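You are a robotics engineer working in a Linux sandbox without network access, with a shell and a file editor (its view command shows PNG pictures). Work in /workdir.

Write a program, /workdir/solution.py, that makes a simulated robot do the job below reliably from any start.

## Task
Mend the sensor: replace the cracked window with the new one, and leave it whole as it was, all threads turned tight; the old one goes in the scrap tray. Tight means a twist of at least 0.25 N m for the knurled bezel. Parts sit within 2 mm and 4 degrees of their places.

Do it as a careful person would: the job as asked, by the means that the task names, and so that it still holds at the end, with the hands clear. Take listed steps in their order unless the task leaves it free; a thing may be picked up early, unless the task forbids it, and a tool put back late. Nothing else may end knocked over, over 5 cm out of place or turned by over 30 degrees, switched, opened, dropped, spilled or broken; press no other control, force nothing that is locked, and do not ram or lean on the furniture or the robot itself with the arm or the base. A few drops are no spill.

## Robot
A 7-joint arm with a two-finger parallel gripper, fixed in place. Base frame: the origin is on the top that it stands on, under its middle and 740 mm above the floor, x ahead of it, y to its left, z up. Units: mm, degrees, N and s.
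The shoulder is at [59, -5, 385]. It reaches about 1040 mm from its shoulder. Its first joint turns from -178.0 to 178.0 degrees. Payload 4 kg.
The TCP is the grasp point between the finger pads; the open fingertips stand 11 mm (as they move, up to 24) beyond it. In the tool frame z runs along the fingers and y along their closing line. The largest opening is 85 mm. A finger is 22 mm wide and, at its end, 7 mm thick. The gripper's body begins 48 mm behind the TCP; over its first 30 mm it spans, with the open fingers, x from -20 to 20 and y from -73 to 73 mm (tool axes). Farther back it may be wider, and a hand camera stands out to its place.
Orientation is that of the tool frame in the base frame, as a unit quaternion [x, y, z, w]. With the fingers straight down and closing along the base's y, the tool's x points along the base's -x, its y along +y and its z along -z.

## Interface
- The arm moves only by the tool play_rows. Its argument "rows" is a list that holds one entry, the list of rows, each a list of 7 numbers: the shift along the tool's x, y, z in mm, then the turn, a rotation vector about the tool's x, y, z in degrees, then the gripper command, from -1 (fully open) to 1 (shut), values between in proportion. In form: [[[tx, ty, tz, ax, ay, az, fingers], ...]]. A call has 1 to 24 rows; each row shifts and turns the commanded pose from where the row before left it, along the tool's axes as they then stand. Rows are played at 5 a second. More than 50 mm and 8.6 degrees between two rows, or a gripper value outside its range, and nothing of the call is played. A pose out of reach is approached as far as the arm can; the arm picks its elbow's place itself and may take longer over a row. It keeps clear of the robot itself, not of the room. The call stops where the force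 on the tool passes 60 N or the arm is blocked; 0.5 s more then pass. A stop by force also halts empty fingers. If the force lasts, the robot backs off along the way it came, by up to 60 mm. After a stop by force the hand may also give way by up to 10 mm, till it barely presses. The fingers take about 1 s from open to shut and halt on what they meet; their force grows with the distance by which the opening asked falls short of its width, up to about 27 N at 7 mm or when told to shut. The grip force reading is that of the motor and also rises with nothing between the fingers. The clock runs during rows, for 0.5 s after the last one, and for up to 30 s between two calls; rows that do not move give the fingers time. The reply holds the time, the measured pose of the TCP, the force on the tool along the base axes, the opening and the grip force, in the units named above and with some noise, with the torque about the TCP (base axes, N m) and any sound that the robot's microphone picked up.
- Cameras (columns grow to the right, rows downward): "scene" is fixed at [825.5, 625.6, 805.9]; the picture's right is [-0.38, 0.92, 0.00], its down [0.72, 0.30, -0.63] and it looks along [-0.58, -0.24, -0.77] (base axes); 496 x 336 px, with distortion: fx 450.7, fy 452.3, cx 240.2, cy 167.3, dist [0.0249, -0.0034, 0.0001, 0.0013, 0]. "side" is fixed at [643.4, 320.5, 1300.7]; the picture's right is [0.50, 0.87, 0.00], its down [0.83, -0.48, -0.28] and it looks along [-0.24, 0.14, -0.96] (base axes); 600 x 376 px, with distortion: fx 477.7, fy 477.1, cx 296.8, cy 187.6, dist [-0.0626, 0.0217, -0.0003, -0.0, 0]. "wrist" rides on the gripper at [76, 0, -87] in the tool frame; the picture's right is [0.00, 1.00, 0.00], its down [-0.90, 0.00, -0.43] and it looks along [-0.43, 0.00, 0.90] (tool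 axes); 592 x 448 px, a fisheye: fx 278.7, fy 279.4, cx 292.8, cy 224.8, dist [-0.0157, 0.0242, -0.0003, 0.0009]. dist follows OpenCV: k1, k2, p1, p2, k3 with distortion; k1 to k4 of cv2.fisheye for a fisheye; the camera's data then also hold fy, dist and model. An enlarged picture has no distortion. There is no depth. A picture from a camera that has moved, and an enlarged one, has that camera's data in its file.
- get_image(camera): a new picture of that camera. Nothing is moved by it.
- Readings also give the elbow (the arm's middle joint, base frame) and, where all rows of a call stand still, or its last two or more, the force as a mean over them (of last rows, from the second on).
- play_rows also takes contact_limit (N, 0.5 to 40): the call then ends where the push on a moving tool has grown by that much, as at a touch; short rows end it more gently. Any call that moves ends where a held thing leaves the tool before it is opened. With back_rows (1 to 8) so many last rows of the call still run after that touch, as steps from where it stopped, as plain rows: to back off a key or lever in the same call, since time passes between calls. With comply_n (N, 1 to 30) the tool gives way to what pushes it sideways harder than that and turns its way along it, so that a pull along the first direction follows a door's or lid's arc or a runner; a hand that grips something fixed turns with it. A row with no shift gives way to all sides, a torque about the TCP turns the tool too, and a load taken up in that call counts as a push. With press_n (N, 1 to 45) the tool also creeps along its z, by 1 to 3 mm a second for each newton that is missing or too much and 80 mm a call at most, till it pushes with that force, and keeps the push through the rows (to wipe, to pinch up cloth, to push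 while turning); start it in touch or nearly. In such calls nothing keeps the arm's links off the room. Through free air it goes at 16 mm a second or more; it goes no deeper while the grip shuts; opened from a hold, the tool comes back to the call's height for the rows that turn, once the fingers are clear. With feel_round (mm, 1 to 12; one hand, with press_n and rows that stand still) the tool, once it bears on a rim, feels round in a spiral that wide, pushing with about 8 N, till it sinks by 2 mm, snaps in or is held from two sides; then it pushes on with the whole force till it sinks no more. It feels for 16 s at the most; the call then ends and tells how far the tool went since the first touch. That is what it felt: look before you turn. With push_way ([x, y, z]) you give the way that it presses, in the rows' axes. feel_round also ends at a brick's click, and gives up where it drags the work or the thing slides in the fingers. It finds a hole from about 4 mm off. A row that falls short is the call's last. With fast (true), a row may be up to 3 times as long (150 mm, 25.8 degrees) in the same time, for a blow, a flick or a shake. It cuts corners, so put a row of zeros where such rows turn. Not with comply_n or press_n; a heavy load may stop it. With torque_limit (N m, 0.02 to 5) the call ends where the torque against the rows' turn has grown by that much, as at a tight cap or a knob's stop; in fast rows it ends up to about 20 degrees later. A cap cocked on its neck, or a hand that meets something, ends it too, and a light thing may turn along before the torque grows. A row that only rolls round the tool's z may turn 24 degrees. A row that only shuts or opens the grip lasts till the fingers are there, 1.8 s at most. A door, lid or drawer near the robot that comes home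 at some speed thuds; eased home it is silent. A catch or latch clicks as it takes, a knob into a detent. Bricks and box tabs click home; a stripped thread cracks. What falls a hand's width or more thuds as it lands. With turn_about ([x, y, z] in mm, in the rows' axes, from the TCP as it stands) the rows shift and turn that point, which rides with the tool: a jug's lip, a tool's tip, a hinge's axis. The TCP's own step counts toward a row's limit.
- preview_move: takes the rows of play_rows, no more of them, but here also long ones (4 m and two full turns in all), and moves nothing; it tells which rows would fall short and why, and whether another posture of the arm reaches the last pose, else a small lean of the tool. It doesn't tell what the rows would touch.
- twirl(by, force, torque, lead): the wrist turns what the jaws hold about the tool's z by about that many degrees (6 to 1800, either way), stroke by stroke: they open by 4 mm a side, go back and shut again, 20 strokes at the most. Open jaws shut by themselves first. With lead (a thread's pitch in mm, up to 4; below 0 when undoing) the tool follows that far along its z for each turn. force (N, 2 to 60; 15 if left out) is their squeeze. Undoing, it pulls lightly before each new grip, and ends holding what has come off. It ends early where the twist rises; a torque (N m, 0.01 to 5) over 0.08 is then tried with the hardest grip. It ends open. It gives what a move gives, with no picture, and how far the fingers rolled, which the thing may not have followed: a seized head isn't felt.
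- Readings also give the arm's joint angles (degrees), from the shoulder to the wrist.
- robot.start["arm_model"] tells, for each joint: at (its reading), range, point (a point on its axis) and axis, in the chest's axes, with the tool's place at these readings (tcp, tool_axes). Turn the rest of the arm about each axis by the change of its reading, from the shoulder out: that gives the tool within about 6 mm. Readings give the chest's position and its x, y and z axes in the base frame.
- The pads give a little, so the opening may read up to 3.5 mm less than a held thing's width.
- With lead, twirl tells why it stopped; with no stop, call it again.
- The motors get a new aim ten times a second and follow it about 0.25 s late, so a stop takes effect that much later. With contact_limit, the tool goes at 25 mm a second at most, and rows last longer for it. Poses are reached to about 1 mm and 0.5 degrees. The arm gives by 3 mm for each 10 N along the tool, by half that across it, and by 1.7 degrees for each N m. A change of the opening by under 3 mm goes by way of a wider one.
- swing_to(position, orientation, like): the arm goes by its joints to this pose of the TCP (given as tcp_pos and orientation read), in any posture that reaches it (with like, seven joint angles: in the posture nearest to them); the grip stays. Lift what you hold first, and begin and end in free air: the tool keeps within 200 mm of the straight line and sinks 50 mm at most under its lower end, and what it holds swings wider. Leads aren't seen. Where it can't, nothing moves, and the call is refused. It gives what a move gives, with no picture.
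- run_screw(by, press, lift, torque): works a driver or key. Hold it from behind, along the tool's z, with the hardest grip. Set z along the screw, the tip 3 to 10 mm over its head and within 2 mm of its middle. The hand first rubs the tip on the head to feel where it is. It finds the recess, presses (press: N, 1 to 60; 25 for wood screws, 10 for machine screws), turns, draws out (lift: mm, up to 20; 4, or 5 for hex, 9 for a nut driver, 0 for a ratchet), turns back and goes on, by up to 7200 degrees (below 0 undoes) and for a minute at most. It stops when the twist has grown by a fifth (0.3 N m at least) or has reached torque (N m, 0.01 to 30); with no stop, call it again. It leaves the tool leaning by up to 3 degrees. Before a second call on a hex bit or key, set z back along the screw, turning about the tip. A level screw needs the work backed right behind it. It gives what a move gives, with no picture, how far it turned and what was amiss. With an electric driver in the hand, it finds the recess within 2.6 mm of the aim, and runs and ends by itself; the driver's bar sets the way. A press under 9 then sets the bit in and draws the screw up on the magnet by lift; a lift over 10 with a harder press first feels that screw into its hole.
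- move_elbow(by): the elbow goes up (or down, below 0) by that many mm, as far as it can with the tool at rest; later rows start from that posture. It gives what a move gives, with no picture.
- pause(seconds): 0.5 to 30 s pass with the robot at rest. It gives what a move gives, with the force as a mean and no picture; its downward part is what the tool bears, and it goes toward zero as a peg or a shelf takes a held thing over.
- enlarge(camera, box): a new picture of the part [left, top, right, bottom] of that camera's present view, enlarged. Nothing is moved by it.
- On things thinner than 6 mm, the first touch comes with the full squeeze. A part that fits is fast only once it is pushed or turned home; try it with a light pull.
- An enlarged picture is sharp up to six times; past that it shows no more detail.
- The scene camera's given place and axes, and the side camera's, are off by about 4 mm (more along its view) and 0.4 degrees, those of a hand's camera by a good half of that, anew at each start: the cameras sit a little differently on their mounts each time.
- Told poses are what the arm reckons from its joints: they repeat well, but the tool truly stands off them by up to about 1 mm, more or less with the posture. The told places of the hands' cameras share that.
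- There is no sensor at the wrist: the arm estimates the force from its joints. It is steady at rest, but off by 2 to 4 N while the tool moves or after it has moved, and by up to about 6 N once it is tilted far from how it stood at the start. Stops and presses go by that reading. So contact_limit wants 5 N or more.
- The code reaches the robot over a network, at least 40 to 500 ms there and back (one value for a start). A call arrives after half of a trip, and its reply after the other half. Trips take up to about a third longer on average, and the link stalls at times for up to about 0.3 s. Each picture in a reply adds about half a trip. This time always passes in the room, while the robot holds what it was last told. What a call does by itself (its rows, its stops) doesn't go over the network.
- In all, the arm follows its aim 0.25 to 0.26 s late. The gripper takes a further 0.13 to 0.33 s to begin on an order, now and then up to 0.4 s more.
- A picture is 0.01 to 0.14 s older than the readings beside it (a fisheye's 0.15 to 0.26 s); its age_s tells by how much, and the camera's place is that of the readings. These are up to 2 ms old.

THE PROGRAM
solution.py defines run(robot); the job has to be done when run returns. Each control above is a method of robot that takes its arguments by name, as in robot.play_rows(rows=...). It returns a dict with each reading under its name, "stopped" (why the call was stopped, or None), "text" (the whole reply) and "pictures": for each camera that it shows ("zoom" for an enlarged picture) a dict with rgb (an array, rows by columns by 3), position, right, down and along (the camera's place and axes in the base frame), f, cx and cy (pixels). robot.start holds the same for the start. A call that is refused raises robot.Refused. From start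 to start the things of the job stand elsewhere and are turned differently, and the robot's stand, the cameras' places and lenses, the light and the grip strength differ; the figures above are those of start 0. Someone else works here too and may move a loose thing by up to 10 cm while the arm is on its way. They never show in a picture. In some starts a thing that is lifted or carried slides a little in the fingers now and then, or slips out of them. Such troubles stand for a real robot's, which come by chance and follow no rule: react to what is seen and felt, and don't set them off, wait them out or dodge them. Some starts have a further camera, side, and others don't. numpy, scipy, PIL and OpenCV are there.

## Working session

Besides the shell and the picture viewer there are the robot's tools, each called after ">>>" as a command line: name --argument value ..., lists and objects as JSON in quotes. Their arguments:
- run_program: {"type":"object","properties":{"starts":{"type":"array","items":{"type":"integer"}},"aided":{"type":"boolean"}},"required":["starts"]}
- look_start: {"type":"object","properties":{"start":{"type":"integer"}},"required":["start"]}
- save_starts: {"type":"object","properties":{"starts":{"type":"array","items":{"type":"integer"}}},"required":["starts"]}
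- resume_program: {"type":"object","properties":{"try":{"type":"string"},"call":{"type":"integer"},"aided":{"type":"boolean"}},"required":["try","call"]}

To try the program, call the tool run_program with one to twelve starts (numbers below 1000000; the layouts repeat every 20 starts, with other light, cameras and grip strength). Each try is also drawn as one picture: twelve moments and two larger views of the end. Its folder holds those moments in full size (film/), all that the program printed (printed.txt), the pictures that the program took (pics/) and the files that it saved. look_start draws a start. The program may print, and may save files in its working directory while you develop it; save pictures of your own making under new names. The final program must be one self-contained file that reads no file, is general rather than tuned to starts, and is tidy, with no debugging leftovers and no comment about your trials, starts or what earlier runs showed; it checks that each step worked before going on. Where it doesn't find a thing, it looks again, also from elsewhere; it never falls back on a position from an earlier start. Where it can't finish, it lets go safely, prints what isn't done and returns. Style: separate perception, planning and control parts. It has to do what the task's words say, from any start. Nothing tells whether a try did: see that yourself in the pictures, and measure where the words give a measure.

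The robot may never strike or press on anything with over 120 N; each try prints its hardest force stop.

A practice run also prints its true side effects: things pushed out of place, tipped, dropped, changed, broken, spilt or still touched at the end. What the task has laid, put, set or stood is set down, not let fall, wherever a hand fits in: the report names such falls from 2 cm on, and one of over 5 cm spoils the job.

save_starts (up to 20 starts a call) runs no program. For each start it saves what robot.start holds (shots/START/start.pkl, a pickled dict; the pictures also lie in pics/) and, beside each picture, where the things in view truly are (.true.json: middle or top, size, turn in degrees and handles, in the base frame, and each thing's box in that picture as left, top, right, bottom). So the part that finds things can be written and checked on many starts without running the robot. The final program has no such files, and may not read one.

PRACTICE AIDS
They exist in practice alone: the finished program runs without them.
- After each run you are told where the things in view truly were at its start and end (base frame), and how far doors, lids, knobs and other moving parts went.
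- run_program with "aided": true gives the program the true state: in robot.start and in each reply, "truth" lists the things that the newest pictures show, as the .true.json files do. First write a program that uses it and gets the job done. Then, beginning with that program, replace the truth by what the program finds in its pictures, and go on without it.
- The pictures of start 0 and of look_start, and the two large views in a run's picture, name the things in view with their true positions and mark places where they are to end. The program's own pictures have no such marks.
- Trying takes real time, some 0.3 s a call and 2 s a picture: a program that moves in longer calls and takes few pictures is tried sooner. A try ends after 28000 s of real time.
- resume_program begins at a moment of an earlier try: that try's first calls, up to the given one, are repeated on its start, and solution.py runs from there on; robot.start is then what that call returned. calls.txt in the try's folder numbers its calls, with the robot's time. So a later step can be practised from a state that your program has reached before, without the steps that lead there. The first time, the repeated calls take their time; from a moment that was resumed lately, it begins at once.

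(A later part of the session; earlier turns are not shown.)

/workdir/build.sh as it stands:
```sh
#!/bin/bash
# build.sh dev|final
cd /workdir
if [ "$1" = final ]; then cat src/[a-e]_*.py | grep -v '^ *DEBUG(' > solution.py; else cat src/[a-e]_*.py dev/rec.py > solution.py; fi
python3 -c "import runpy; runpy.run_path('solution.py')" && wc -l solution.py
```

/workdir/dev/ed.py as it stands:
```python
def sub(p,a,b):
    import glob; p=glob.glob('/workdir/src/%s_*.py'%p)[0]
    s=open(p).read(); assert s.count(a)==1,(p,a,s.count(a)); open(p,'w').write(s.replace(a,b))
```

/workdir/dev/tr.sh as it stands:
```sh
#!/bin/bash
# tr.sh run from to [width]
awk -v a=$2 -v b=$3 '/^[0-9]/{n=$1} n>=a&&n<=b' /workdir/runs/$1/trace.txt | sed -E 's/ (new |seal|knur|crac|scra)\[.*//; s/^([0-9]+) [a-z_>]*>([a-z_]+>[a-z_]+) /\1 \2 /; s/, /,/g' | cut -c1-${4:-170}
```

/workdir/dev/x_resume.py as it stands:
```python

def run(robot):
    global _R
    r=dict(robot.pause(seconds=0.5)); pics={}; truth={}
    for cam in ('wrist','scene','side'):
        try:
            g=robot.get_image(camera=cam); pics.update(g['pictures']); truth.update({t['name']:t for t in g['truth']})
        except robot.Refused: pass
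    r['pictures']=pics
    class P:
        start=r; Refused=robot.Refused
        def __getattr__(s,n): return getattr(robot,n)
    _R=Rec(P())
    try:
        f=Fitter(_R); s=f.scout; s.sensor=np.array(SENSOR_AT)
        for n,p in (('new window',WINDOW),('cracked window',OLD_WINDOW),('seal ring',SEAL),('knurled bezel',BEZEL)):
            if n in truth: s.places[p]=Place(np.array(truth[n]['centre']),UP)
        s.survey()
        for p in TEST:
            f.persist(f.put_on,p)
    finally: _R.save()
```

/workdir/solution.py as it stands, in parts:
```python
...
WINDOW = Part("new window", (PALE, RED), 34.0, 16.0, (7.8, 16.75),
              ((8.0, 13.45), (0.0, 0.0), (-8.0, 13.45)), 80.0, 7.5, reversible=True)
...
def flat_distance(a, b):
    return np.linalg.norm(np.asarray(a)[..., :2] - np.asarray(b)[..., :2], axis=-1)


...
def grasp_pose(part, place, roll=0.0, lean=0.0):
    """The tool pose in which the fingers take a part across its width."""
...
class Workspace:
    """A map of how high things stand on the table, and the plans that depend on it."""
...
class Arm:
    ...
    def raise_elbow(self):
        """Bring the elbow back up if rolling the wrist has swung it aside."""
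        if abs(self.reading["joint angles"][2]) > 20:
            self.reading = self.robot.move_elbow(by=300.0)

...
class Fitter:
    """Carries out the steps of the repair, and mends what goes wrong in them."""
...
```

>>> run_program --starts '[300,303,305,317,308,314,307,301]' --aided true

```text
start 300: the program ran to its end; ended at 881 s after 465 calls; force stops 0; side effects: none; picture: runs/061_start300/film.png
truly, at the start (base frame, mm): new window middle [274.0, 655.0, 8.0], turned -69.0 degrees; seal ring middle [254.0, 453.0, 88.0], turned 45.0 degrees; knurled bezel middle [254.0, 453.0, 83.0], turned 45.0 degrees; cracked window middle [254.0, 453.0, 80.0], turned 45.0 degrees; scrap tray inside top [413.0, 495.0, 4.0], turned 37.0 degrees; service leaflet middle [84.0, 702.0, 133.0], turned 46.0 degrees; scrap tray middle [413.0, 495.0, 14.0], turned 37.0 degrees
truly, at the end (base frame, mm): new window middle [254.0, 453.0, 80.0], turned 31.0 degrees; seal ring middle [255.0, 453.0, 88.0], turned 136.0 degrees; knurled bezel middle [254.0, 453.0, 83.0], turned -173.0 degrees; cracked window middle [413.0, 496.0, 12.0], turned 47.0 degrees; scrap tray inside top [413.0, 495.0, 4.0], turned 37.0 degrees; scrap tray middle [413.0, 495.0, 14.0], turned 37.0 degrees; service leaflet middle [84.0, 702.0, 133.0], turned 46.0 degrees
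[164] moved new window [340. 564.] r 629
[194] moved seal ring [ 64. 260.] r 260
[225] moved bezel [140. 248.] r 260
[465] The window is replaced, the bezel is tight and the old window lies in the tray.

start 303: the program ran to its end; ended at 813 s after 507 calls; force stops 0; side effects: none; picture: runs/061_start303/film.png
truly, at the start (base frame, mm): new window middle [172.0, 760.0, 8.0], turned 39.0 degrees; seal ring middle [190.0, 550.0, 88.0], turned -90.0 degrees; knurled bezel middle [190.0, 550.0, 83.0], turned -90.0 degrees; cracked window middle [190.0, 550.0, 80.0], turned -90.0 degrees; scrap tray inside top [92.0, 347.0, 4.0], turned -125.0 degrees; service leaflet middle [406.0, 617.0, 133.0], turned -96.0 degrees; scrap tray middle [92.0, 347.0, 14.0], turned -125.0 degrees
truly, at the end (base frame, mm): new window middle [190.0, 550.0, 80.0], turned 34.0 degrees; seal ring middle [190.0, 550.0, 88.0], turned -92.0 degrees; knurled bezel middle [190.0, 550.0, 83.0], turned -41.0 degrees; cracked window middle [93.0, 344.0, 12.0], turned -97.0 degrees; scrap tray inside top [92.0, 347.0, 4.0], turned -125.0 degrees; service leaflet middle [406.0, 617.0, 133.0], turned -96.0 degrees; scrap tray middle [92.0, 347.0, 14.0], turned -125.0 degrees
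[181] moved new window [-92. 392.] r 420
[209] moved seal ring [128. 576.] r 580
[239] moved bezel [248. 204.] r 277
[507] The window is replaced, the bezel is tight and the old window lies in the tray.

start 305: the program ran to its end; ended at 731 s after 428 calls; force stops 0; side effects: none; picture: runs/061_start305/film.png
truly, at the start (base frame, mm): new window middle [126.0, 829.0, 8.0], turned -119.0 degrees; seal ring middle [190.0, 550.0, 88.0], turned -90.0 degrees; knurled bezel middle [190.0, 550.0, 83.0], turned -90.0 degrees; cracked window middle [190.0, 550.0, 80.0], turned -90.0 degrees; scrap tray inside top [121.0, 303.0, 4.0], turned -89.0 degrees
truly, at the end (base frame, mm): new window middle [190.0, 550.0, 80.0], turned -152.0 degrees; seal ring middle [190.0, 550.0, 88.0], turned -46.0 degrees; knurled bezel middle [190.0, 550.0, 83.0], turned -128.0 degrees; cracked window middle [120.0, 308.0, 12.0], turned -27.0 degrees; scrap tray inside top [121.0, 303.0, 4.0], turned -89.0 degrees; scrap tray middle [121.0, 303.0, 14.0], turned -89.0 degrees; service leaflet middle [497.0, 537.0, 133.0], turned -73.0 degrees
[199] moved new window [-92. 500.] r 522
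[227] moved seal ring [156. 408.] r 419
[254] moved bezel [216. 424.] r 451
[428] The window is replaced, the bezel is tight and the old window lies in the tray.

start 317: the program ran to its end; ended at 642 s after 376 calls; force stops 0; side effects: none; picture: runs/061_start317/film.png
truly, at the start (base frame, mm): new window middle [107.0, 795.0, 8.0], turned -133.0 degrees; seal ring middle [190.0, 550.0, 88.0], turned -90.0 degrees; knurled bezel middle [190.0, 550.0, 83.0], turned -90.0 degrees; cracked window middle [190.0, 550.0, 80.0], turned -90.0 degrees; scrap tray inside top [179.0, 254.0, 4.0], turned -113.0 degrees
truly, at the end (base frame, mm): new window middle [190.0, 550.0, 80.0], turned -156.0 degrees; seal ring middle [190.0, 550.0, 88.0], turned -44.0 degrees; knurled bezel middle [190.0, 550.0, 83.0], turned 137.0 degrees; cracked window middle [175.0, 257.0, 12.0], turned -161.0 degrees; scrap tray inside top [179.0, 254.0, 4.0], turned -113.0 degrees; scrap tray middle [179.0, 254.0, 14.0], turned -113.0 degrees; service leaflet middle [533.0, 508.0, 133.0], turned -76.0 degrees
[185] moved new window [116. 552.] r 554
[211] moved seal ring [180. 432.] r 448
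[239] moved bezel [ 72. 304.] r 304
[376] The window is replaced, the bezel is tight and the old window lies in the tray.

start 308: the program ran to its end; ended at 736 s after 387 calls; force stops 0; side effects: none; picture: runs/061_start308/film.png
truly, at the start (base frame, mm): new window middle [194.0, 304.0, 8.0], turned -25.0 degrees; seal ring middle [450.0, 190.0, 88.0], turned 0.0 degrees; knurled bezel middle [450.0, 190.0, 83.0], turned 0.0 degrees; cracked window middle [450.0, 190.0, 80.0], turned 0.0 degrees; scrap tray inside top [713.0, 128.0, 4.0], turned 4.0 degrees; service leaflet middle [475.0, 527.0, 133.0], turned 9.0 degrees; seal carton middle [70.0, 510.0, 30.0], turned -4.0 degrees
truly, at the end (base frame, mm): new window middle [451.0, 190.0, 80.0], turned -67.0 degrees; seal ring middle [450.0, 190.0, 88.0], turned 180.0 degrees; knurled bezel middle [450.0, 190.0, 83.0], turned -177.0 degrees; cracked window middle [716.0, 132.0, 12.0], turned 30.0 degrees; scrap tray inside top [713.0, 128.0, 4.0], turned 4.0 degrees; scrap tray middle [713.0, 128.0, 14.0], turned 4.0 degrees; service leaflet middle [475.0, 527.0, 133.0], turned 9.0 degrees
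[158] moved new window [ 96. 256.] r 258
[186] moved seal ring [224. 216.] r 271
[213] moved bezel [316.  36.] r 258
[387] The window is replaced, the bezel is tight and the old window lies in the tray.

start 314: the program ran to its end; ended at 735 s after 424 calls; force stops 0; side effects: none; picture: runs/061_start314/film.png
truly, at the start (base frame, mm): new window middle [270.0, 238.0, 8.0], turned 79.0 degrees; seal ring middle [450.0, 190.0, 88.0], turned 0.0 degrees; knurled bezel middle [450.0, 190.0, 83.0], turned 0.0 degrees; cracked window middle [450.0, 190.0, 80.0], turned 0.0 degrees; scrap tray inside top [713.0, 106.0, 4.0], turned -26.0 degrees
truly, at the end (base frame, mm): new window middle [450.0, 190.0, 80.0], turned 58.0 degrees; seal ring middle [451.0, 190.0, 88.0], turned 74.0 degrees; knurled bezel middle [450.0, 190.0, 83.0], turned 170.0 degrees; cracked window middle [709.0, 108.0, 12.0], turned -91.0 degrees; scrap tray inside top [714.0, 106.0, 4.0], turned -26.0 degrees; service leaflet middle [398.0, 462.0, 133.0], turned -14.0 degrees; scrap tray middle [714.0, 106.0, 14.0], turned -26.0 degrees
[155] moved new window [188. 224.] r 257
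[184] moved seal ring [308. -84.] r 261
[214] moved bezel [308.  72.] r 258
[424] The window is replaced, the bezel is tight and the old window lies in the tray.

start 307: the program ran to its end; ended at 653 s after 369 calls; force stops 0; side effects: none; picture: runs/061_start307/film.png
truly, at the start (base frame, mm): new window middle [260.0, 246.0, 8.0], turned -12.0 degrees; seal ring middle [450.0, 190.0, 88.0], turned 0.0 degrees; knurled bezel middle [450.0, 190.0, 83.0], turned 0.0 degrees; cracked window middle [450.0, 190.0, 80.0], turned 0.0 degrees; scrap tray inside top [712.0, 175.0, 4.0], turned 19.0 degrees; service leaflet middle [408.0, 439.0, 133.0], turned -12.0 degrees
truly, at the end (base frame, mm): new window middle [451.0, 190.0, 80.0], turned -44.0 degrees; seal ring middle [451.0, 190.0, 88.0], turned 15.0 degrees; knurled bezel middle [450.0, 190.0, 83.0], turned -179.0 degrees; cracked window middle [717.0, 174.0, 12.0], turned -10.0 degrees; scrap tray inside top [712.0, 175.0, 4.0], turned 19.0 degrees; service leaflet middle [408.0, 439.0, 133.0], turned -12.0 degrees; scrap tray middle [712.0, 175.0, 14.0], turned 19.0 degrees
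[155] moved new window [288. 316.] r 389
[184] moved seal ring [456. 116.] r 412
[210] moved bezel [304.  92.] r 260
[369] The window is replaced, the bezel is tight and the old window lies in the tray.

start 301: the program ran to its end; ended at 672 s after 391 calls; force stops 0; side effects: none; picture: runs/061_start301/film.png
truly, at the start (base frame, mm): new window middle [446.0, 279.0, 8.0], turned -138.0 degrees; seal ring middle [550.0, 190.0, 88.0], turned 0.0 degrees; knurled bezel middle [550.0, 190.0, 83.0], turned 0.0 degrees; cracked window middle [550.0, 190.0, 80.0], turned 0.0 degrees; scrap tray inside top [763.0, 105.0, 4.0], turned -24.0 degrees; service leaflet middle [522.0, 495.0, 133.0], turned -18.0 degrees
truly, at the end (base frame, mm): new window middle [550.0, 190.0, 80.0], turned -105.0 degrees; seal ring middle [551.0, 190.0, 88.0], turned 11.0 degrees; knurled bezel middle [550.0, 190.0, 83.0], turned 178.0 degrees; cracked window middle [762.0, 106.0, 12.0], turned 48.0 degrees; scrap tray inside top [763.0, 105.0, 4.0], turned -24.0 degrees; scrap tray middle [763.0, 105.0, 14.0], turned -24.0 degrees; service leaflet middle [522.0, 495.0, 133.0], turned -18.0 degrees
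[160] moved new window [428. 376.] r 526
[192] moved seal ring [264. 184.] r 274
[219] moved bezel [300.  96.] r 258
[391] The window is replaced, the bezel is tight and the old window lies in the tray.
```

```bash
cd /workdir && ./build.sh dev; sed 's/        s.survey()/        f.eyes.mount_error=np.array(MOUNT); s.survey()/' dev/x_resume.py >> solution.py; cat >> solution.py <<'E'
SENSOR_AT=[253.49,453.68,83.5]; TEST=[WINDOW]; MOUNT=[-0.92,0.97,3.39]; Fitter.MOST_MISHAPS=3
_g=Workspace.grasp
Workspace.grasp=lambda s,part,place: grasp_pose(part,place,0,60) if flat_distance(place.centre,(187,613))<20 else _g(s,part,place)
E
```

```text
1577 solution.py
```

>>> resume_program --try "047_start1020" --call 134 --aided true

```text
start 1020: the program ran to its end; ended at 444 s after 100 calls; force stops 0; side effects: none; picture: runs/062_start1020/film.png
truly, at the start (base frame, mm): new window middle [274.0, 655.0, 8.0], turned -69.0 degrees; seal ring middle [254.0, 453.0, 88.0], turned 45.0 degrees; knurled bezel middle [254.0, 453.0, 83.0], turned 45.0 degrees; cracked window middle [254.0, 453.0, 80.0], turned 45.0 degrees; scrap tray inside top [413.0, 495.0, 4.0], turned 37.0 degrees; scrap tray middle [413.0, 495.0, 14.0], turned 37.0 degrees
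truly, at the end (base frame, mm): new window middle [254.0, 453.0, 80.0], turned -154.0 degrees; seal ring middle [84.0, 299.0, 6.0], turned -12.0 degrees; knurled bezel middle [188.0, 293.0, 15.0], turned -115.0 degrees; cracked window middle [417.0, 500.0, 12.0], turned 109.0 degrees; scrap tray inside top [413.0, 495.0, 4.0], turned 37.0 degrees; scrap tray middle [413.0, 495.0, 14.0], turned 37.0 degrees; service leaflet middle [84.0, 702.0, 133.0], turned 46.0 degrees
[52] !! put_on>insert>travel>_go>move ['stopped in row 19: the held thing left the tool; the commanded pose is now the measured one']
[52] Trying again, as a part slipped out of the fingers.
```

```bash
cd /workdir && dev/tr.sh 062_start1020 12 60 150 | grep -v "settle\|PIC\|rest"; python3 dev/dig.py 061
```

```text
12 _go>move t298.4 [237.6,487.5,335.1] F[-0.9,0.8,-0.6] T-0.04 w85.0/0.2 j[27,48,-82,91,58,73,-45] 
13 _go>move t303.6 [185.8,597.5,72.2] F[-2.6,0.8,-1.6] T-0.36 w85.0/0.1 j[34,99,-62,118,175,73,-101] 
14 _go>move t309.1 [250.6,460.1,377.3] F[-0.4,1.1,-1.1] T-0.03 w85.0/0.0 j[30,55,-93,77,58,97,-44] 
15 _go>move t310.7 [253.4,454.0,379.8] F[-1.1,0.3,1.5] T-0.01 w85.0/0.1 j[30,55,-92,75,57,100,-43] 
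16 straighten>swing t315.6 [253.2,454.1,380.1] F[0.5,-0.2,-0.3] T0.07 w85.0/0.2 j[65,26,-1,76,0,76,0] 
17 swing>move t316.7 [254.0,452.9,380.1] F[-0.4,0.2,1.7] T0.07 w85.0/0.1 j[65,26,-1,76,0,76,0] 
18 _go>move t322.1 [186.7,595.9,159.1] F[-2.1,0.0,-1.8] T-0.34 w85.0/0.1 j[80,54,3,125,1,-60,-3] 
19 _go>move t323.8 [186.5,596.2,72.3] F[-0.5,0.4,-2.1] T-0.1 w85.0/0.1 j[80,68,3,120,0,-69,-3] 
   # fit new window [188.11 612.98   8.04] [-0.   -0.02 -1.  ] 0.85 0.92
21 _go>move t325.6 [185.4,597.1,72.6] F[-2.5,0.5,-2.7] T-0.41 w85.0/0.1 j[80,68,3,120,0,-69,-3] 
26 grip>feel t332.4 [185.7,597.7,22.1] F[-0.9,-0.1,-2.3] T-0.14 w51.9/0.1 j[80,76,3,115,0,-72,-3] 
28 lift_off>feel t335.9 [185.5,597.6,32.4] F[-0.5,-0.2,-3.0] T-0.16 w33.1/43.7 j[80,74,3,116,0,-71,-3] 
33 _go>move t342.1 [228.5,547.0,320.2] F[-0.9,-0.5,-1.7] T-0.16 w33.1/44.7 j[71,22,-2,102,1,24,0] 
34 _go>move t347.6 [425.3,322.2,191.6] F[-0.1,-0.1,-3.1] T-0.13 w33.1/43.4 j[37,36,-5,140,-3,-42,4] 
35 _go>move t350.1 [425.3,322.5,62.8] F[-3.3,-0.1,-1.9] T-0.4 w33.1/43.5 j[37,79,-3,139,1,-97,4] 
   # fit new window [436.26 332.98  48.45] [0.02 0.01 1.  ] 0.9 0.78
37 set_down>feel t352.9 [425.6,321.6,28.9] F[-1.4,-0.3,-2.4] T-0.21 w33.1/43.9 j[37,84,-3,135,1,-99,4] 
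38 set_down>feel t355.0 [426.4,322.7,22.2] F[-2.2,-0.3,-1.2] T-0.23 w33.1/44.0 j[37,85,-3,134,1,-99,4] ["stopped in row 7: the force on the tool chang
   # DOWN new window [-4.79 -0.55 20.32] [ 0.88  0.   -0.48] True -0.48
40 withdraw>move t357.9 [425.5,322.0,57.3] F[-4.1,-0.8,-1.4] T-0.49 w51.9/0.1 j[37,80,-3,138,1,-98,4] 
42 _go>move t362.9 [438.3,333.9,80.7] F[-2.1,0.6,-0.1] T0.12 w51.9/0.1 j[44,50,4,95,-6,34,5] 
   # fit new window [435.04 333.42   7.14] [-0.   -0.02  1.  ] 0.9 0.78
45 _go>move t364.8 [436.3,333.6,80.5] F[-2.6,-1.0,0.1] T0.01 w51.9/0.1 j[44,50,4,95,-6,33,5] 
49 grip>feel t370.2 [435.6,333.5,31.2] F[-1.3,0.5,0.2] T0.12 w51.9/0.1 j[43,56,3,95,-6,28,6] 
51 lift_off>feel t373.5 [434.8,332.9,41.8] F[0.0,1.1,-1.1] T-0.01 w33.1/44.5 j[44,55,4,95,-6,29,5] 
52 _go>move t377.8 [272.9,439.7,139.6] F[-1.8,0.0,-0.1] T-0.03 w0.0/34.4 j[65,43,1,97,-1,39,1] ['stopped in row 19: the held thing left the tool; the 
   # PRINT Trying again,as a part slipped out of the fingers.
53 let_go>move t379.1 [274.0,438.9,190.6] F[-0.6,0.6,0.1] T-0.12 w0.0/34.3 j[64,38,1,95,0,46,0] 
54 _go>move t381.9 [254.0,453.7,381.2] F[-1.8,-0.5,0.3] T0.02 w0.0/34.4 j[66,26,0,76,0,77,0] 
55 straighten>swing t382.8 [253.1,453.5,379.8] F[-0.5,0.7,-0.6] T0.01 w0.0/34.3 j[66,26,0,76,0,76,0] 
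56 swing>move t383.9 [253.8,453.7,379.9] F[-0.6,-0.2,-0.4] T-0.03 w0.0/34.3 j[66,26,0,76,0,76,0] 
57 _go>move t388.7 [253.8,453.9,339.8] F[-1.4,1.4,1.0] T0.12 w0.0/33.7 j[77,28,17,82,-9,70,-81] 
59 survey>roll_to t392.4 [253.8,453.9,339.7] F[-0.1,0.4,1.0] T0.11 w85.0/0.1 j[77,28,17,82,-9,70,-81] 
300 grip 30 F4 j2 79 cal 0.2 dn b-0.3 s-0.4 c-0.0 s-0.1 in n+0.0 s-0.3 b+0.4 run -123/0.0 tw | 229/p45:new 0.12 0.72 229/p45:new 0.30 0.28 275/p55:seal 0.23 0.00 275/p55:seal 0.27 0.22 396/p67:bezel 0.21 0.33 396/p67:bezel 0.21 0.25
301 grip 24 F6 j2 77 cal 0.1 dn b-0.5 s-0.6 c-0.1 in n-0.0 s-0.5 b+0.2 run -101/0.0 tw | 222/p47:new 0.05 0.11 222/p47:new 0.24 0.83 269/p57:seal 0.10 0.00 269/p57:seal 0.26 0.00 316/p67:bezel 0.21 0.33 316/p67:bezel 0.18 0.39
303 grip 33 F5 j2 83 cal 0.1 dn b-0.8 s-0.2 c-0.5 n-0.5 s-0.7 in n-0.5 s-0.6 b-0.5 run -106/0.0 tw | 162/p33:new 0.89 0.56 242/p47:new 0.14 0.11 242/p47:new 0.20 0.25 249/p49:new 0.16 0.78 249/p49:new 0.28 1.00 252/p51:new 0.11 0.25 252/p51:new 0.30 0.25 288/p59:seal 0.09 0.00
305 grip 29 F4 j2 81 cal 0.2 dn b+0.5 s-0.0 c-0.4 n+0.9 in n+0.1 s-0.1 b+0.2 run -128/0.0 tw | 3/p4:sensor 0.09 0.39 4/p5:sensor 0.14 1.00 6/p7:sensor 0.21 0.14 7/p8:sensor 0.22 1.00 258/p53:new 0.13 0.50 258/p53:new 0.20 0.33 265/p55:new 0.14 0.53 265/p55:new 0.18 0.58
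307 grip 43 F4 j2 74 cal 0.3 dn b-0.1 s-0.1 c-0.3 in n-0.0 s-0.2 b-0.4 run -102/0.0 tw | 213/p45:new 0.02 0.00 213/p45:new 0.41 0.50 252/p55:seal 0.37 0.47 252/p55:seal 0.37 0.47 295/p65:bezel 0.17 0.72 295/p65:bezel 0.20 0.69
308 grip 33 F6 j2 73 cal 0.3 dn b+0.2 s-1.0 c-0.6 in n-0.2 s-0.5 b+0.0 run -101/0.0 tw | 10/p6:new 0.51 0.44 10/p6:new 0.53 0.44 122/p25:cracked 0.79 0.58 216/p46:new 0.25 0.00 216/p46:new 0.22 0.00 267/p56:seal 0.17 0.33 267/p56:seal 0.17 0.39 306:seat seal [1.45, -0.19, 0.19, 0.8]
314 grip 43 F7 j2 77 cal 0.2 dn b-0.7 s-1.2 c-0.9 n-0.5 in n+0.2 s-0.6 b-0.1 run -115/0.0 tw | 3/p4:sensor 0.58 0.92 217/p45:new 0.40 0.39 217/p45:new 0.43 0.39 288/p57:seal 0.05 0.06 288/p57:seal 0.30 0.11 335/p67:bezel 0.16 0.69 335/p67:bezel 0.20 0.69
317 grip 41 F4 j2 79 cal 0.2 dn b-0.3 s-0.5 c-0.8 n-0.9 in n+0.3 s-0.1 b-0.3 run -108/0.0 tw | 3/p4:sensor 0.12 0.78 4/p5:sensor 0.12 0.89 6/p7:sensor 0.21 0.08 7/p8:sensor 0.23 0.89 304/p61:bezel 0.23 0.47 304/p61:bezel 0.19 0.61
```

```bash
cd /workdir/dev && python3 - <<'E'
from ed import sub
sub('e','''        self.tray = next(filter(None, trays), None)
''','''        self.arm.raise_elbow()
        self.tray = next(filter(None, trays), None)
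''')
E
cd ..; ./build.sh final; awk 'length>110' solution.py; cp solution.py dev/final_v3.py
```

```text
1531 solution.py
```

>>> run_program --starts '[1040,1041,1042,1043,1044,1045,1046,1047,1048,1049]'

```text
start 1040: the program ran to its end; ended at 533 s after 329 calls; force stops 0; side effects: none; picture: runs/063_start1040/film.png
truly, at the start (base frame, mm): new window middle [274.0, 655.0, 8.0], turned -69.0 degrees; seal ring middle [254.0, 453.0, 88.0], turned 45.0 degrees; knurled bezel middle [254.0, 453.0, 83.0], turned 45.0 degrees; cracked window middle [254.0, 453.0, 80.0], turned 45.0 degrees; scrap tray inside top [413.0, 495.0, 4.0], turned 37.0 degrees; scrap tray middle [413.0, 495.0, 14.0], turned 37.0 degrees; service leaflet middle [84.0, 702.0, 133.0], turned 46.0 degrees
truly, at the end (base frame, mm): new window middle [255.0, 453.0, 80.0], turned 14.0 degrees; seal ring middle [254.0, 453.0, 88.0], turned 89.0 degrees; knurled bezel middle [254.0, 453.0, 83.0], turned -130.0 degrees; cracked window middle [418.0, 500.0, 12.0], turned 43.0 degrees; scrap tray inside top [413.0, 495.0, 4.0], turned 37.0 degrees; scrap tray middle [413.0, 495.0, 14.0], turned 37.0 degrees; service leaflet middle [84.0, 702.0, 133.0], turned 46.0 degrees; wipe carton middle [473.0, 898.0, 30.0], turned 37.0 degrees
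Trying again, as a part slipped out of the fingers.
The bezel bears a twist of 0.79 N m.
The window is replaced, the bezel is tight and the old window lies in the tray.

start 1041: the program ran to its end; ended at 525 s after 317 calls; force stops 0; side effects: none; picture: runs/063_start1041/film.png
truly, at the start (base frame, mm): new window middle [446.0, 279.0, 8.0], turned -138.0 degrees; seal ring middle [550.0, 190.0, 88.0], turned 0.0 degrees; knurled bezel middle [550.0, 190.0, 83.0], turned 0.0 degrees; cracked window middle [550.0, 190.0, 80.0], turned 0.0 degrees; scrap tray inside top [763.0, 105.0, 4.0], turned -24.0 degrees; seal carton middle [170.0, 510.0, 30.0], turned -4.0 degrees; window carton middle [80.0, 340.0, 30.0], turned 7.0 degrees; service leaflet middle [522.0, 495.0, 133.0], turned -18.0 degrees
truly, at the end (base frame, mm): new window middle [550.0, 190.0, 80.0], turned -108.0 degrees; seal ring middle [550.0, 190.0, 88.0], turned 14.0 degrees; knurled bezel middle [550.0, 190.0, 83.0], turned 172.0 degrees; cracked window middle [765.0, 103.0, 12.0], turned -14.0 degrees; scrap tray inside top [763.0, 105.0, 4.0], turned -24.0 degrees; scrap tray middle [763.0, 105.0, 14.0], turned -24.0 degrees; wipe carton middle [1020.0, 350.0, 30.0], turned -8.0 degrees
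The bezel bears a twist of 0.73 N m.
The window is replaced, the bezel is tight and the old window lies in the tray.

start 1042: the program ran to its end; ended at 523 s after 306 calls; force stops 0; side effects: none; picture: runs/063_start1042/film.png
truly, at the start (base frame, mm): new window middle [353.0, 199.0, 8.0], turned 13.0 degrees; seal ring middle [500.0, 140.0, 88.0], turned 0.0 degrees; knurled bezel middle [500.0, 140.0, 83.0], turned 0.0 degrees; cracked window middle [500.0, 140.0, 80.0], turned 0.0 degrees; scrap tray inside top [743.0, 155.0, 4.0], turned 4.0 degrees; service leaflet middle [499.0, 378.0, 133.0], turned 12.0 degrees; seal carton middle [120.0, 460.0, 30.0], turned -4.0 degrees; window carton middle [30.0, 290.0, 30.0], turned 7.0 degrees
truly, at the end (base frame, mm): new window middle [500.0, 140.0, 80.0], turned 131.0 degrees; seal ring middle [500.0, 140.0, 88.0], turned 31.0 degrees; knurled bezel middle [500.0, 140.0, 83.0], turned 174.0 degrees; cracked window middle [746.0, 156.0, 12.0], turned 10.0 degrees; scrap tray inside top [743.0, 155.0, 4.0], turned 4.0 degrees; scrap tray middle [743.0, 155.0, 14.0], turned 4.0 degrees; wipe carton middle [970.0, 300.0, 30.0], turned -8.0 degrees; service leaflet middle [499.0, 378.0, 133.0], turned 12.0 degrees; bezel carton middle [870.0, 470.0, 30.0], turned 3.0 degrees
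The bezel bears a twist of 0.35 N m.
The window is replaced, the bezel is tight and the old window lies in the tray.

start 1043: the program ran to its end; ended at 531 s after 332 calls; force stops 0; side effects: none; picture: runs/063_start1043/film.png
truly, at the start (base frame, mm): new window middle [172.0, 760.0, 8.0], turned 39.0 degrees; seal ring middle [190.0, 550.0, 88.0], turned -90.0 degrees; knurled bezel middle [190.0, 550.0, 83.0], turned -90.0 degrees; cracked window middle [190.0, 550.0, 80.0], turned -90.0 degrees; scrap tray inside top [92.0, 347.0, 4.0], turned -125.0 degrees; bezel carton middle [520.0, 180.0, 30.0], turned -87.0 degrees; service leaflet middle [406.0, 617.0, 133.0], turned -96.0 degrees; wipe carton middle [350.0, 80.0, 30.0], turned -98.0 degrees; scrap tray middle [92.0, 347.0, 14.0], turned -125.0 degrees
truly, at the end (base frame, mm): new window middle [190.0, 550.0, 80.0], turned 32.0 degrees; seal ring middle [190.0, 550.0, 88.0], turned -103.0 degrees; knurled bezel middle [190.0, 550.0, 83.0], turned 82.0 degrees; cracked window middle [97.0, 352.0, 12.0], turned -84.0 degrees; scrap tray inside top [92.0, 347.0, 4.0], turned -125.0 degrees; scrap tray middle [92.0, 347.0, 14.0], turned -125.0 degrees; wipe carton middle [350.0, 80.0, 30.0], turned -98.0 degrees; service leaflet middle [406.0, 617.0, 133.0], turned -96.0 degrees
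The bezel bears a twist of 0.45 N m.
The window is replaced, the bezel is tight and the old window lies in the tray.

start 1044: the program ran to its end; ended at 576 s after 316 calls; force stops 0; side effects: none; picture: runs/063_start1044/film.png
truly, at the start (base frame, mm): new window middle [377.0, 324.0, 8.0], turned -91.0 degrees; seal ring middle [550.0, 190.0, 88.0], turned 0.0 degrees; knurled bezel middle [550.0, 190.0, 83.0], turned 0.0 degrees; cracked window middle [550.0, 190.0, 80.0], turned 0.0 degrees; scrap tray inside top [771.0, 234.0, 4.0], turned 39.0 degrees
truly, at the end (base frame, mm): new window middle [550.0, 190.0, 80.0], turned -101.0 degrees; seal ring middle [551.0, 190.0, 88.0], turned 1.0 degrees; knurled bezel middle [550.0, 190.0, 83.0], turned 153.0 degrees; cracked window middle [773.0, 237.0, 12.0], turned 49.0 degrees; scrap tray inside top [771.0, 234.0, 4.0], turned 39.0 degrees; scrap tray middle [771.0, 234.0, 14.0], turned 39.0 degrees; wipe carton middle [1020.0, 350.0, 30.0], turned -8.0 degrees; service leaflet middle [567.0, 506.0, 133.0], turned -4.0 degrees; bezel carton middle [920.0, 520.0, 30.0], turned 3.0 degrees
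The bezel bears a twist of 0.45 N m.
The window is replaced, the bezel is tight and the old window lies in the tray.

start 1045: the program ran to its end; ended at 626 s after 348 calls; force stops 0; side effects: none; picture: runs/063_start1045/film.png
truly, at the start (base frame, mm): new window middle [127.0, 829.0, 8.0], turned -119.0 degrees; seal ring middle [190.0, 550.0, 88.0], turned -90.0 degrees; knurled bezel middle [190.0, 550.0, 83.0], turned -90.0 degrees; cracked window middle [190.0, 550.0, 80.0], turned -90.0 degrees; scrap tray inside top [121.0, 303.0, 4.0], turned -89.0 degrees; scrap tray middle [121.0, 303.0, 14.0], turned -89.0 degrees
truly, at the end (base frame, mm): new window middle [190.0, 550.0, 80.0], turned -135.0 degrees; seal ring middle [190.0, 550.0, 88.0], turned -149.0 degrees; knurled bezel middle [190.0, 550.0, 83.0], turned 33.0 degrees; cracked window middle [119.0, 308.0, 12.0], turned -133.0 degrees; scrap tray inside top [121.0, 303.0, 4.0], turned -89.0 degrees; scrap tray middle [121.0, 303.0, 14.0], turned -89.0 degrees; wipe carton middle [350.0, 80.0, 30.0], turned -98.0 degrees; service leaflet middle [497.0, 537.0, 133.0], turned -73.0 degrees; bezel carton middle [520.0, 180.0, 30.0], turned -87.0 degrees
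The bezel bears a twist of 0.76 N m.
The window is replaced, the bezel is tight and the old window lies in the tray.

start 1046: the program ran to its end; ended at 540 s after 288 calls; force stops 0; side effects: none; picture: runs/063_start1046/film.png
truly, at the start (base frame, mm): new window middle [322.0, 237.0, 8.0], turned 5.0 degrees; seal ring middle [500.0, 190.0, 88.0], turned 0.0 degrees; knurled bezel middle [500.0, 190.0, 83.0], turned 0.0 degrees; cracked window middle [500.0, 190.0, 80.0], turned 0.0 degrees; scrap tray inside top [760.0, 109.0, 4.0], turned -26.0 degrees; seal carton middle [120.0, 510.0, 30.0], turned -4.0 degrees; service leaflet middle [525.0, 523.0, 133.0], turned -5.0 degrees; window carton middle [30.0, 340.0, 30.0], turned 7.0 degrees
truly, at the end (base frame, mm): new window middle [500.0, 190.0, 80.0], turned -13.0 degrees; seal ring middle [500.0, 190.0, 88.0], turned -2.0 degrees; knurled bezel middle [500.0, 190.0, 83.0], turned 175.0 degrees; cracked window middle [764.0, 107.0, 12.0], turned 0.0 degrees; scrap tray inside top [760.0, 109.0, 4.0], turned -26.0 degrees; scrap tray middle [760.0, 109.0, 14.0], turned -26.0 degrees; wipe carton middle [970.0, 350.0, 30.0], turned -8.0 degrees
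The bezel bears a twist of 0.61 N m.
The window is replaced, the bezel is tight and the old window lies in the tray.

start 1047: the program ran to its end; ended at 479 s after 307 calls; force stops 0; side effects: none; picture: runs/063_start1047/film.png
truly, at the start (base frame, mm): new window middle [260.0, 246.0, 8.0], turned -12.0 degrees; seal ring middle [450.0, 190.0, 88.0], turned 0.0 degrees; knurled bezel middle [450.0, 190.0, 83.0], turned 0.0 degrees; cracked window middle [450.0, 190.0, 80.0], turned 0.0 degrees; scrap tray inside top [712.0, 175.0, 4.0], turned 19.0 degrees; scrap tray middle [712.0, 175.0, 14.0], turned 19.0 degrees; service leaflet middle [408.0, 439.0, 133.0], turned -12.0 degrees
truly, at the end (base frame, mm): new window middle [450.0, 190.0, 80.0], turned -23.0 degrees; seal ring middle [450.0, 190.0, 88.0], turned 62.0 degrees; knurled bezel middle [450.0, 190.0, 83.0], turned 176.0 degrees; cracked window middle [716.0, 171.0, 12.0], turned 63.0 degrees; scrap tray inside top [712.0, 175.0, 4.0], turned 19.0 degrees; scrap tray middle [712.0, 175.0, 14.0], turned 19.0 degrees; wipe carton middle [920.0, 350.0, 30.0], turned -8.0 degrees; bezel carton middle [820.0, 520.0, 30.0], turned 3.0 degrees; service leaflet middle [408.0, 439.0, 133.0], turned -12.0 degrees
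The bezel bears a twist of 0.40 N m.
The window is replaced, the bezel is tight and the old window lies in the tray.

start 1048: the program ran to its end; ended at 491 s after 304 calls; force stops 0; side effects: none; picture: runs/063_start1048/film.png
truly, at the start (base frame, mm): new window middle [194.0, 304.0, 8.0], turned -25.0 degrees; seal ring middle [450.0, 190.0, 88.0], turned 0.0 degrees; knurled bezel middle [450.0, 190.0, 83.0], turned 0.0 degrees; cracked window middle [450.0, 190.0, 80.0], turned 0.0 degrees; scrap tray inside top [713.0, 128.0, 4.0], turned 4.0 degrees; scrap tray middle [713.0, 128.0, 14.0], turned 4.0 degrees
truly, at the end (base frame, mm): new window middle [451.0, 190.0, 80.0], turned 24.0 degrees; seal ring middle [450.0, 190.0, 88.0], turned 45.0 degrees; knurled bezel middle [450.0, 190.0, 83.0], turned 174.0 degrees; cracked window middle [719.0, 128.0, 12.0], turned 0.0 degrees; scrap tray inside top [713.0, 128.0, 4.0], turned 4.0 degrees; scrap tray middle [713.0, 128.0, 14.0], turned 4.0 degrees; wipe carton middle [920.0, 350.0, 30.0], turned -8.0 degrees; bezel carton middle [820.0, 520.0, 30.0], turned 3.0 degrees
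The bezel bears a twist of 0.55 N m.
The window is replaced, the bezel is tight and the old window lies in the tray.

start 1049: the program ran to its end; ended at 504 s after 293 calls; force stops 0; side effects: none; picture: runs/063_start1049/film.png
truly, at the start (base frame, mm): new window middle [454.0, 196.0, 8.0], turned 72.0 degrees; seal ring middle [550.0, 90.0, 88.0], turned 0.0 degrees; knurled bezel middle [550.0, 90.0, 83.0], turned 0.0 degrees; cracked window middle [550.0, 90.0, 80.0], turned 0.0 degrees; scrap tray inside top [751.0, 87.0, 4.0], turned -24.0 degrees; service leaflet middle [524.0, 358.0, 133.0], turned 8.0 degrees
truly, at the end (base frame, mm): new window middle [550.0, 90.0, 80.0], turned 158.0 degrees; seal ring middle [550.0, 90.0, 88.0], turned 14.0 degrees; knurled bezel middle [550.0, 90.0, 83.0], turned 170.0 degrees; cracked window middle [752.0, 88.0, 12.0], turned 11.0 degrees; scrap tray inside top [751.0, 87.0, 4.0], turned -24.0 degrees; scrap tray middle [751.0, 87.0, 14.0], turned -24.0 degrees; wipe carton middle [1020.0, 250.0, 30.0], turned -8.0 degrees; service leaflet middle [524.0, 358.0, 133.0], turned 8.0 degrees; bezel carton middle [920.0, 420.0, 30.0], turned 3.0 degrees
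The bezel bears a twist of 0.38 N m.
The window is replaced, the bezel is tight and the old window lies in the tray.
```

>>> run_program --starts '[1050,1051,1052,1053,1054,1055,1056,1057,1058,1059]'

```text
start 1050: the program ran to its end; ended at 546 s after 319 calls; force stops 0; side effects: none; picture: runs/064_start1050/film.png
truly, at the start (base frame, mm): new window middle [538.0, 171.0, 8.0], turned -169.0 degrees; seal ring middle [550.0, 90.0, 88.0], turned 0.0 degrees; knurled bezel middle [550.0, 90.0, 83.0], turned 0.0 degrees; cracked window middle [550.0, 90.0, 80.0], turned 0.0 degrees; scrap tray inside top [833.0, 52.0, 4.0], turned 5.0 degrees; seal carton middle [170.0, 410.0, 30.0], turned -4.0 degrees; window carton middle [80.0, 240.0, 30.0], turned 7.0 degrees; service leaflet middle [550.0, 417.0, 133.0], turned -14.0 degrees
truly, at the end (base frame, mm): knurled bezel middle [550.0, 90.0, 83.0], turned 163.0 degrees; cracked window middle [834.0, 53.0, 12.0], turned -7.0 degrees; scrap tray inside top [833.0, 52.0, 4.0], turned 5.0 degrees; scrap tray middle [833.0, 52.0, 14.0], turned 5.0 degrees; wipe carton middle [1020.0, 250.0, 30.0], turned -8.0 degrees; bezel carton middle [920.0, 420.0, 30.0], turned 3.0 degrees
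The bezel bears a twist of 0.55 N m.
The window is replaced, the bezel is tight and the old window lies in the tray.

start 1051: the program ran to its end; ended at 524 s after 319 calls; force stops 0; side effects: none; picture: runs/064_start1051/film.png
truly, at the start (base frame, mm): new window middle [400.0, 181.0, 8.0], turned -38.0 degrees; seal ring middle [550.0, 140.0, 88.0], turned 0.0 degrees; knurled bezel middle [550.0, 140.0, 83.0], turned 0.0 degrees; cracked window middle [550.0, 140.0, 80.0], turned 0.0 degrees; scrap tray inside top [788.0, 65.0, 4.0], turned -19.0 degrees; scrap tray middle [788.0, 65.0, 14.0], turned -19.0 degrees
truly, at the end (base frame, mm): new window middle [550.0, 140.0, 80.0], turned -36.0 degrees; seal ring middle [550.0, 140.0, 88.0], turned -46.0 degrees; knurled bezel middle [550.0, 140.0, 83.0], turned 178.0 degrees; cracked window middle [794.0, 72.0, 12.0], turned -39.0 degrees; scrap tray inside top [788.0, 65.0, 4.0], turned -19.0 degrees; scrap tray middle [788.0, 65.0, 14.0], turned -19.0 degrees; wipe carton middle [1020.0, 300.0, 30.0], turned -8.0 degrees; service leaflet middle [605.0, 383.0, 133.0], turned 16.0 degrees; bezel carton middle [920.0, 470.0, 30.0], turned 3.0 degrees
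The bezel bears a twist of 0.32 N m.
The window is replaced, the bezel is tight and the old window lies in the tray.

start 1052: the program ran to its end; ended at 613 s after 311 calls; force stops 0; side effects: none; picture: runs/064_start1052/film.png
truly, at the start (base frame, mm): new window middle [578.0, 265.0, 8.0], turned 90.0 degrees; seal ring middle [550.0, 190.0, 88.0], turned 0.0 degrees; knurled bezel middle [550.0, 190.0, 83.0], turned 0.0 degrees; cracked window middle [550.0, 190.0, 80.0], turned 0.0 degrees; scrap tray inside top [719.0, 180.0, 4.0], turned -6.0 degrees
truly, at the end (base frame, mm): new window middle [550.0, 189.0, 80.0], turned -156.0 degrees; seal ring middle [551.0, 190.0, 88.0], turned 33.0 degrees; knurled bezel middle [550.0, 190.0, 83.0], turned 168.0 degrees; cracked window middle [722.0, 180.0, 12.0], turned -6.0 degrees; scrap tray inside top [719.0, 180.0, 4.0], turned -6.0 degrees; scrap tray middle [719.0, 180.0, 14.0], turned -6.0 degrees; service leaflet middle [625.0, 432.0, 133.0], turned -2.0 degrees; wipe carton middle [1020.0, 350.0, 30.0], turned -8.0 degrees; bezel carton middle [920.0, 520.0, 30.0], turned 3.0 degrees
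The bezel bears a twist of 0.64 N m.
The window is replaced, the bezel is tight and the old window lies in the tray.

start 1053: the program ran to its end; ended at 566 s after 314 calls; force stops 0; side effects: none; picture: runs/064_start1053/film.png
truly, at the start (base frame, mm): new window middle [543.0, -53.0, 8.0], turned 115.0 degrees; seal ring middle [500.0, 90.0, 88.0], turned 0.0 degrees; knurled bezel middle [500.0, 90.0, 83.0], turned 0.0 degrees; cracked window middle [500.0, 90.0, 80.0], turned 0.0 degrees; scrap tray inside top [784.0, 115.0, 4.0], turned 9.0 degrees; scrap tray middle [784.0, 115.0, 14.0], turned 9.0 degrees
truly, at the end (base frame, mm): new window middle [500.0, 90.0, 80.0], turned 133.0 degrees; seal ring middle [500.0, 90.0, 88.0], turned -1.0 degrees; knurled bezel middle [500.0, 90.0, 83.0], turned 172.0 degrees; cracked window middle [782.0, 117.0, 12.0], turned -2.0 degrees; scrap tray inside top [784.0, 115.0, 4.0], turned 9.0 degrees; scrap tray middle [784.0, 115.0, 14.0], turned 9.0 degrees; wipe carton middle [970.0, 250.0, 30.0], turned -8.0 degrees; bezel carton middle [870.0, 420.0, 30.0], turned 3.0 degrees; service leaflet middle [509.0, 395.0, 133.0], turned 10.0 degrees
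The bezel bears a twist of 0.42 N m.
The window is replaced, the bezel is tight and the old window lies in the tray.

start 1054: the program ran to its end; ended at 571 s after 344 calls; force stops 0; side effects: none; picture: runs/064_start1054/film.png
truly, at the start (base frame, mm): new window middle [270.0, 238.0, 8.0], turned 79.0 degrees; seal ring middle [450.0, 190.0, 88.0], turned 0.0 degrees; knurled bezel middle [450.0, 190.0, 83.0], turned 0.0 degrees; cracked window middle [450.0, 190.0, 80.0], turned 0.0 degrees; scrap tray inside top [713.0, 106.0, 4.0], turned -26.0 degrees; scrap tray middle [713.0, 106.0, 14.0], turned -26.0 degrees
truly, at the end (base frame, mm): new window middle [450.0, 190.0, 80.0], turned 57.0 degrees; seal ring middle [450.0, 190.0, 88.0], turned -54.0 degrees; knurled bezel middle [450.0, 190.0, 83.0], turned 169.0 degrees; cracked window middle [712.0, 108.0, 12.0], turned 29.0 degrees; scrap tray inside top [713.0, 106.0, 4.0], turned -26.0 degrees; scrap tray middle [713.0, 106.0, 14.0], turned -26.0 degrees; wipe carton middle [920.0, 350.0, 30.0], turned -8.0 degrees
Trying again, as a part slipped out of the fingers.
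Trying again, as the arm was stopped in row 1: the held thing left the tool; the commanded pose is now the measured one.
The bezel bears a twist of 0.73 N m.
The window is replaced, the bezel is tight and the old window lies in the tray.

start 1055: the program ran to its end; ended at 655 s after 412 calls; force stops 0; side effects: none; picture: runs/064_start1055/film.png
truly, at the start (base frame, mm): new window middle [450.0, 244.0, 8.0], turned 112.0 degrees; seal ring middle [550.0, 190.0, 88.0], turned 0.0 degrees; knurled bezel middle [550.0, 190.0, 83.0], turned 0.0 degrees; cracked window middle [550.0, 190.0, 80.0], turned 0.0 degrees; scrap tray inside top [747.0, 195.0, 4.0], turned -19.0 degrees; scrap tray middle [747.0, 195.0, 14.0], turned -19.0 degrees
truly, at the end (base frame, mm): new window middle [550.0, 190.0, 80.0], turned 81.0 degrees; seal ring middle [550.0, 190.0, 88.0], turned 75.0 degrees; knurled bezel middle [550.0, 190.0, 83.0], turned -176.0 degrees; cracked window middle [752.0, 196.0, 12.0], turned 54.0 degrees; scrap tray inside top [747.0, 195.0, 4.0], turned -19.0 degrees; scrap tray middle [747.0, 195.0, 14.0], turned -19.0 degrees; wipe carton middle [1020.0, 350.0, 30.0], turned -8.0 degrees; service leaflet middle [504.0, 451.0, 133.0], turned -13.0 degrees; bezel carton middle [920.0, 520.0, 30.0], turned 3.0 degrees
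Trying again, as the fingers did not get hold of the part.
Trying again, as a part slipped out of the fingers.
The bezel bears a twist of 0.69 N m.
The window is replaced, the bezel is tight and the old window lies in the tray.

start 1056: the program ran to its end; ended at 483 s after 287 calls; force stops 0; side effects: none; picture: runs/064_start1056/film.png
truly, at the start (base frame, mm): new window middle [355.0, 274.0, 8.0], turned -174.0 degrees; seal ring middle [550.0, 190.0, 88.0], turned 0.0 degrees; knurled bezel middle [550.0, 190.0, 83.0], turned 0.0 degrees; cracked window middle [550.0, 190.0, 80.0], turned 0.0 degrees; scrap tray inside top [804.0, 136.0, 4.0], turned -22.0 degrees; window carton middle [80.0, 340.0, 30.0], turned 7.0 degrees; service leaflet middle [580.0, 522.0, 133.0], turned 13.0 degrees; seal carton middle [170.0, 510.0, 30.0], turned -4.0 degrees
truly, at the end (base frame, mm): seal ring middle [551.0, 190.0, 88.0], turned 3.0 degrees; knurled bezel middle [550.0, 190.0, 83.0], turned 174.0 degrees; cracked window middle [809.0, 136.0, 12.0], turned 2.0 degrees; scrap tray inside top [804.0, 136.0, 4.0], turned -22.0 degrees; scrap tray middle [804.0, 136.0, 14.0], turned -22.0 degrees; wipe carton middle [1020.0, 350.0, 30.0], turned -8.0 degrees; bezel carton middle [920.0, 520.0, 30.0], turned 3.0 degrees
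The bezel bears a twist of 0.69 N m.
The window is replaced, the bezel is tight and the old window lies in the tray.

start 1057: the program ran to its end; ended at 552 s after 334 calls; force stops 0; side effects: none; picture: runs/064_start1057/film.png
truly, at the start (base frame, mm): new window middle [107.0, 795.0, 8.0], turned -133.0 degrees; seal ring middle [190.0, 550.0, 88.0], turned -90.0 degrees; knurled bezel middle [190.0, 550.0, 83.0], turned -90.0 degrees; cracked window middle [190.0, 550.0, 80.0], turned -90.0 degrees; scrap tray inside top [179.0, 254.0, 4.0], turned -113.0 degrees; scrap tray middle [179.0, 254.0, 14.0], turned -113.0 degrees
truly, at the end (base frame, mm): new window middle [191.0, 550.0, 80.0], turned -141.0 degrees; seal ring middle [190.0, 550.0, 88.0], turned -150.0 degrees; knurled bezel middle [190.0, 550.0, 83.0], turned 79.0 degrees; cracked window middle [186.0, 261.0, 12.0], turned -102.0 degrees; scrap tray inside top [179.0, 254.0, 4.0], turned -113.0 degrees; scrap tray middle [179.0, 254.0, 14.0], turned -113.0 degrees; wipe carton middle [350.0, 80.0, 30.0], turned -98.0 degrees; bezel carton middle [520.0, 180.0, 30.0], turned -87.0 degrees; service leaflet middle [533.0, 508.0, 133.0], turned -76.0 degrees
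Trying again, as the arm was stopped in row 3: the arm was blocked (arm near the robot's body); the commanded pose is now the measured one.
Trying again, as the arm was stopped in row 2: the arm was blocked (arm near the robot's body); the commanded pose is now the measured one.
Trying again, as the arm was stopped in row 2: the arm was blocked (arm near the robot's body); the commanded pose is now the measured one.
Trying again, as the arm was stopped in row 2: the arm was blocked (arm near the robot's body); the commanded pose is now the measured one.
Trying again, as the arm was stopped in row 2: the arm was blocked (arm near the robot's body); the commanded pose is now the measured one.
The bezel bears a twist of 0.87 N m.
The window is replaced, the bezel is tight and the old window lies in the tray.

start 1058: the program ran to its end; ended at 466 s after 296 calls; force stops 0; side effects: none; picture: runs/064_start1058/film.png
truly, at the start (base frame, mm): new window middle [379.0, 21.0, 8.0], turned 126.0 degrees; seal ring middle [500.0, 90.0, 88.0], turned 0.0 degrees; knurled bezel middle [500.0, 90.0, 83.0], turned 0.0 degrees; cracked window middle [500.0, 90.0, 80.0], turned 0.0 degrees; scrap tray inside top [786.0, 120.0, 4.0], turned -16.0 degrees
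truly, at the end (base frame, mm): new window middle [500.0, 90.0, 80.0], turned 134.0 degrees; seal ring middle [500.0, 90.0, 88.0], turned 29.0 degrees; knurled bezel middle [500.0, 90.0, 83.0], turned 167.0 degrees; cracked window middle [788.0, 125.0, 12.0], turned 27.0 degrees; scrap tray inside top [786.0, 120.0, 4.0], turned -16.0 degrees; scrap tray middle [786.0, 120.0, 14.0], turned -16.0 degrees; wipe carton middle [970.0, 250.0, 30.0], turned -8.0 degrees; bezel carton middle [870.0, 420.0, 30.0], turned 3.0 degrees; service leaflet middle [548.0, 415.0, 133.0], turned 13.0 degrees
The bezel bears a twist of 0.66 N m.
The window is replaced, the bezel is tight and the old window lies in the tray.

start 1059: the program ran to its end; ended at 587 s after 308 calls; force stops 0; side effects: none; picture: runs/064_start1059/film.png
truly, at the start (base frame, mm): new window middle [435.0, 201.0, 8.0], turned -70.0 degrees; seal ring middle [500.0, 90.0, 88.0], turned 0.0 degrees; knurled bezel middle [500.0, 90.0, 83.0], turned 0.0 degrees; cracked window middle [500.0, 90.0, 80.0], turned 0.0 degrees; scrap tray inside top [680.0, 8.0, 4.0], turned -1.0 degrees; scrap tray middle [680.0, 8.0, 14.0], turned -1.0 degrees; service leaflet middle [521.0, 398.0, 133.0], turned 17.0 degrees
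truly, at the end (base frame, mm): new window middle [500.0, 90.0, 80.0], turned -12.0 degrees; seal ring middle [500.0, 90.0, 88.0], turned 29.0 degrees; knurled bezel middle [500.0, 90.0, 83.0], turned 167.0 degrees; cracked window middle [683.0, 12.0, 12.0], turned 34.0 degrees; scrap tray inside top [680.0, 8.0, 4.0], turned -1.0 degrees; scrap tray middle [680.0, 8.0, 14.0], turned -1.0 degrees; wipe carton middle [970.0, 250.0, 30.0], turned -8.0 degrees; service leaflet middle [521.0, 398.0, 133.0], turned 17.0 degrees
The bezel bears a twist of 0.31 N m.
The window is replaced, the bezel is tight and the old window lies in the tray.
```

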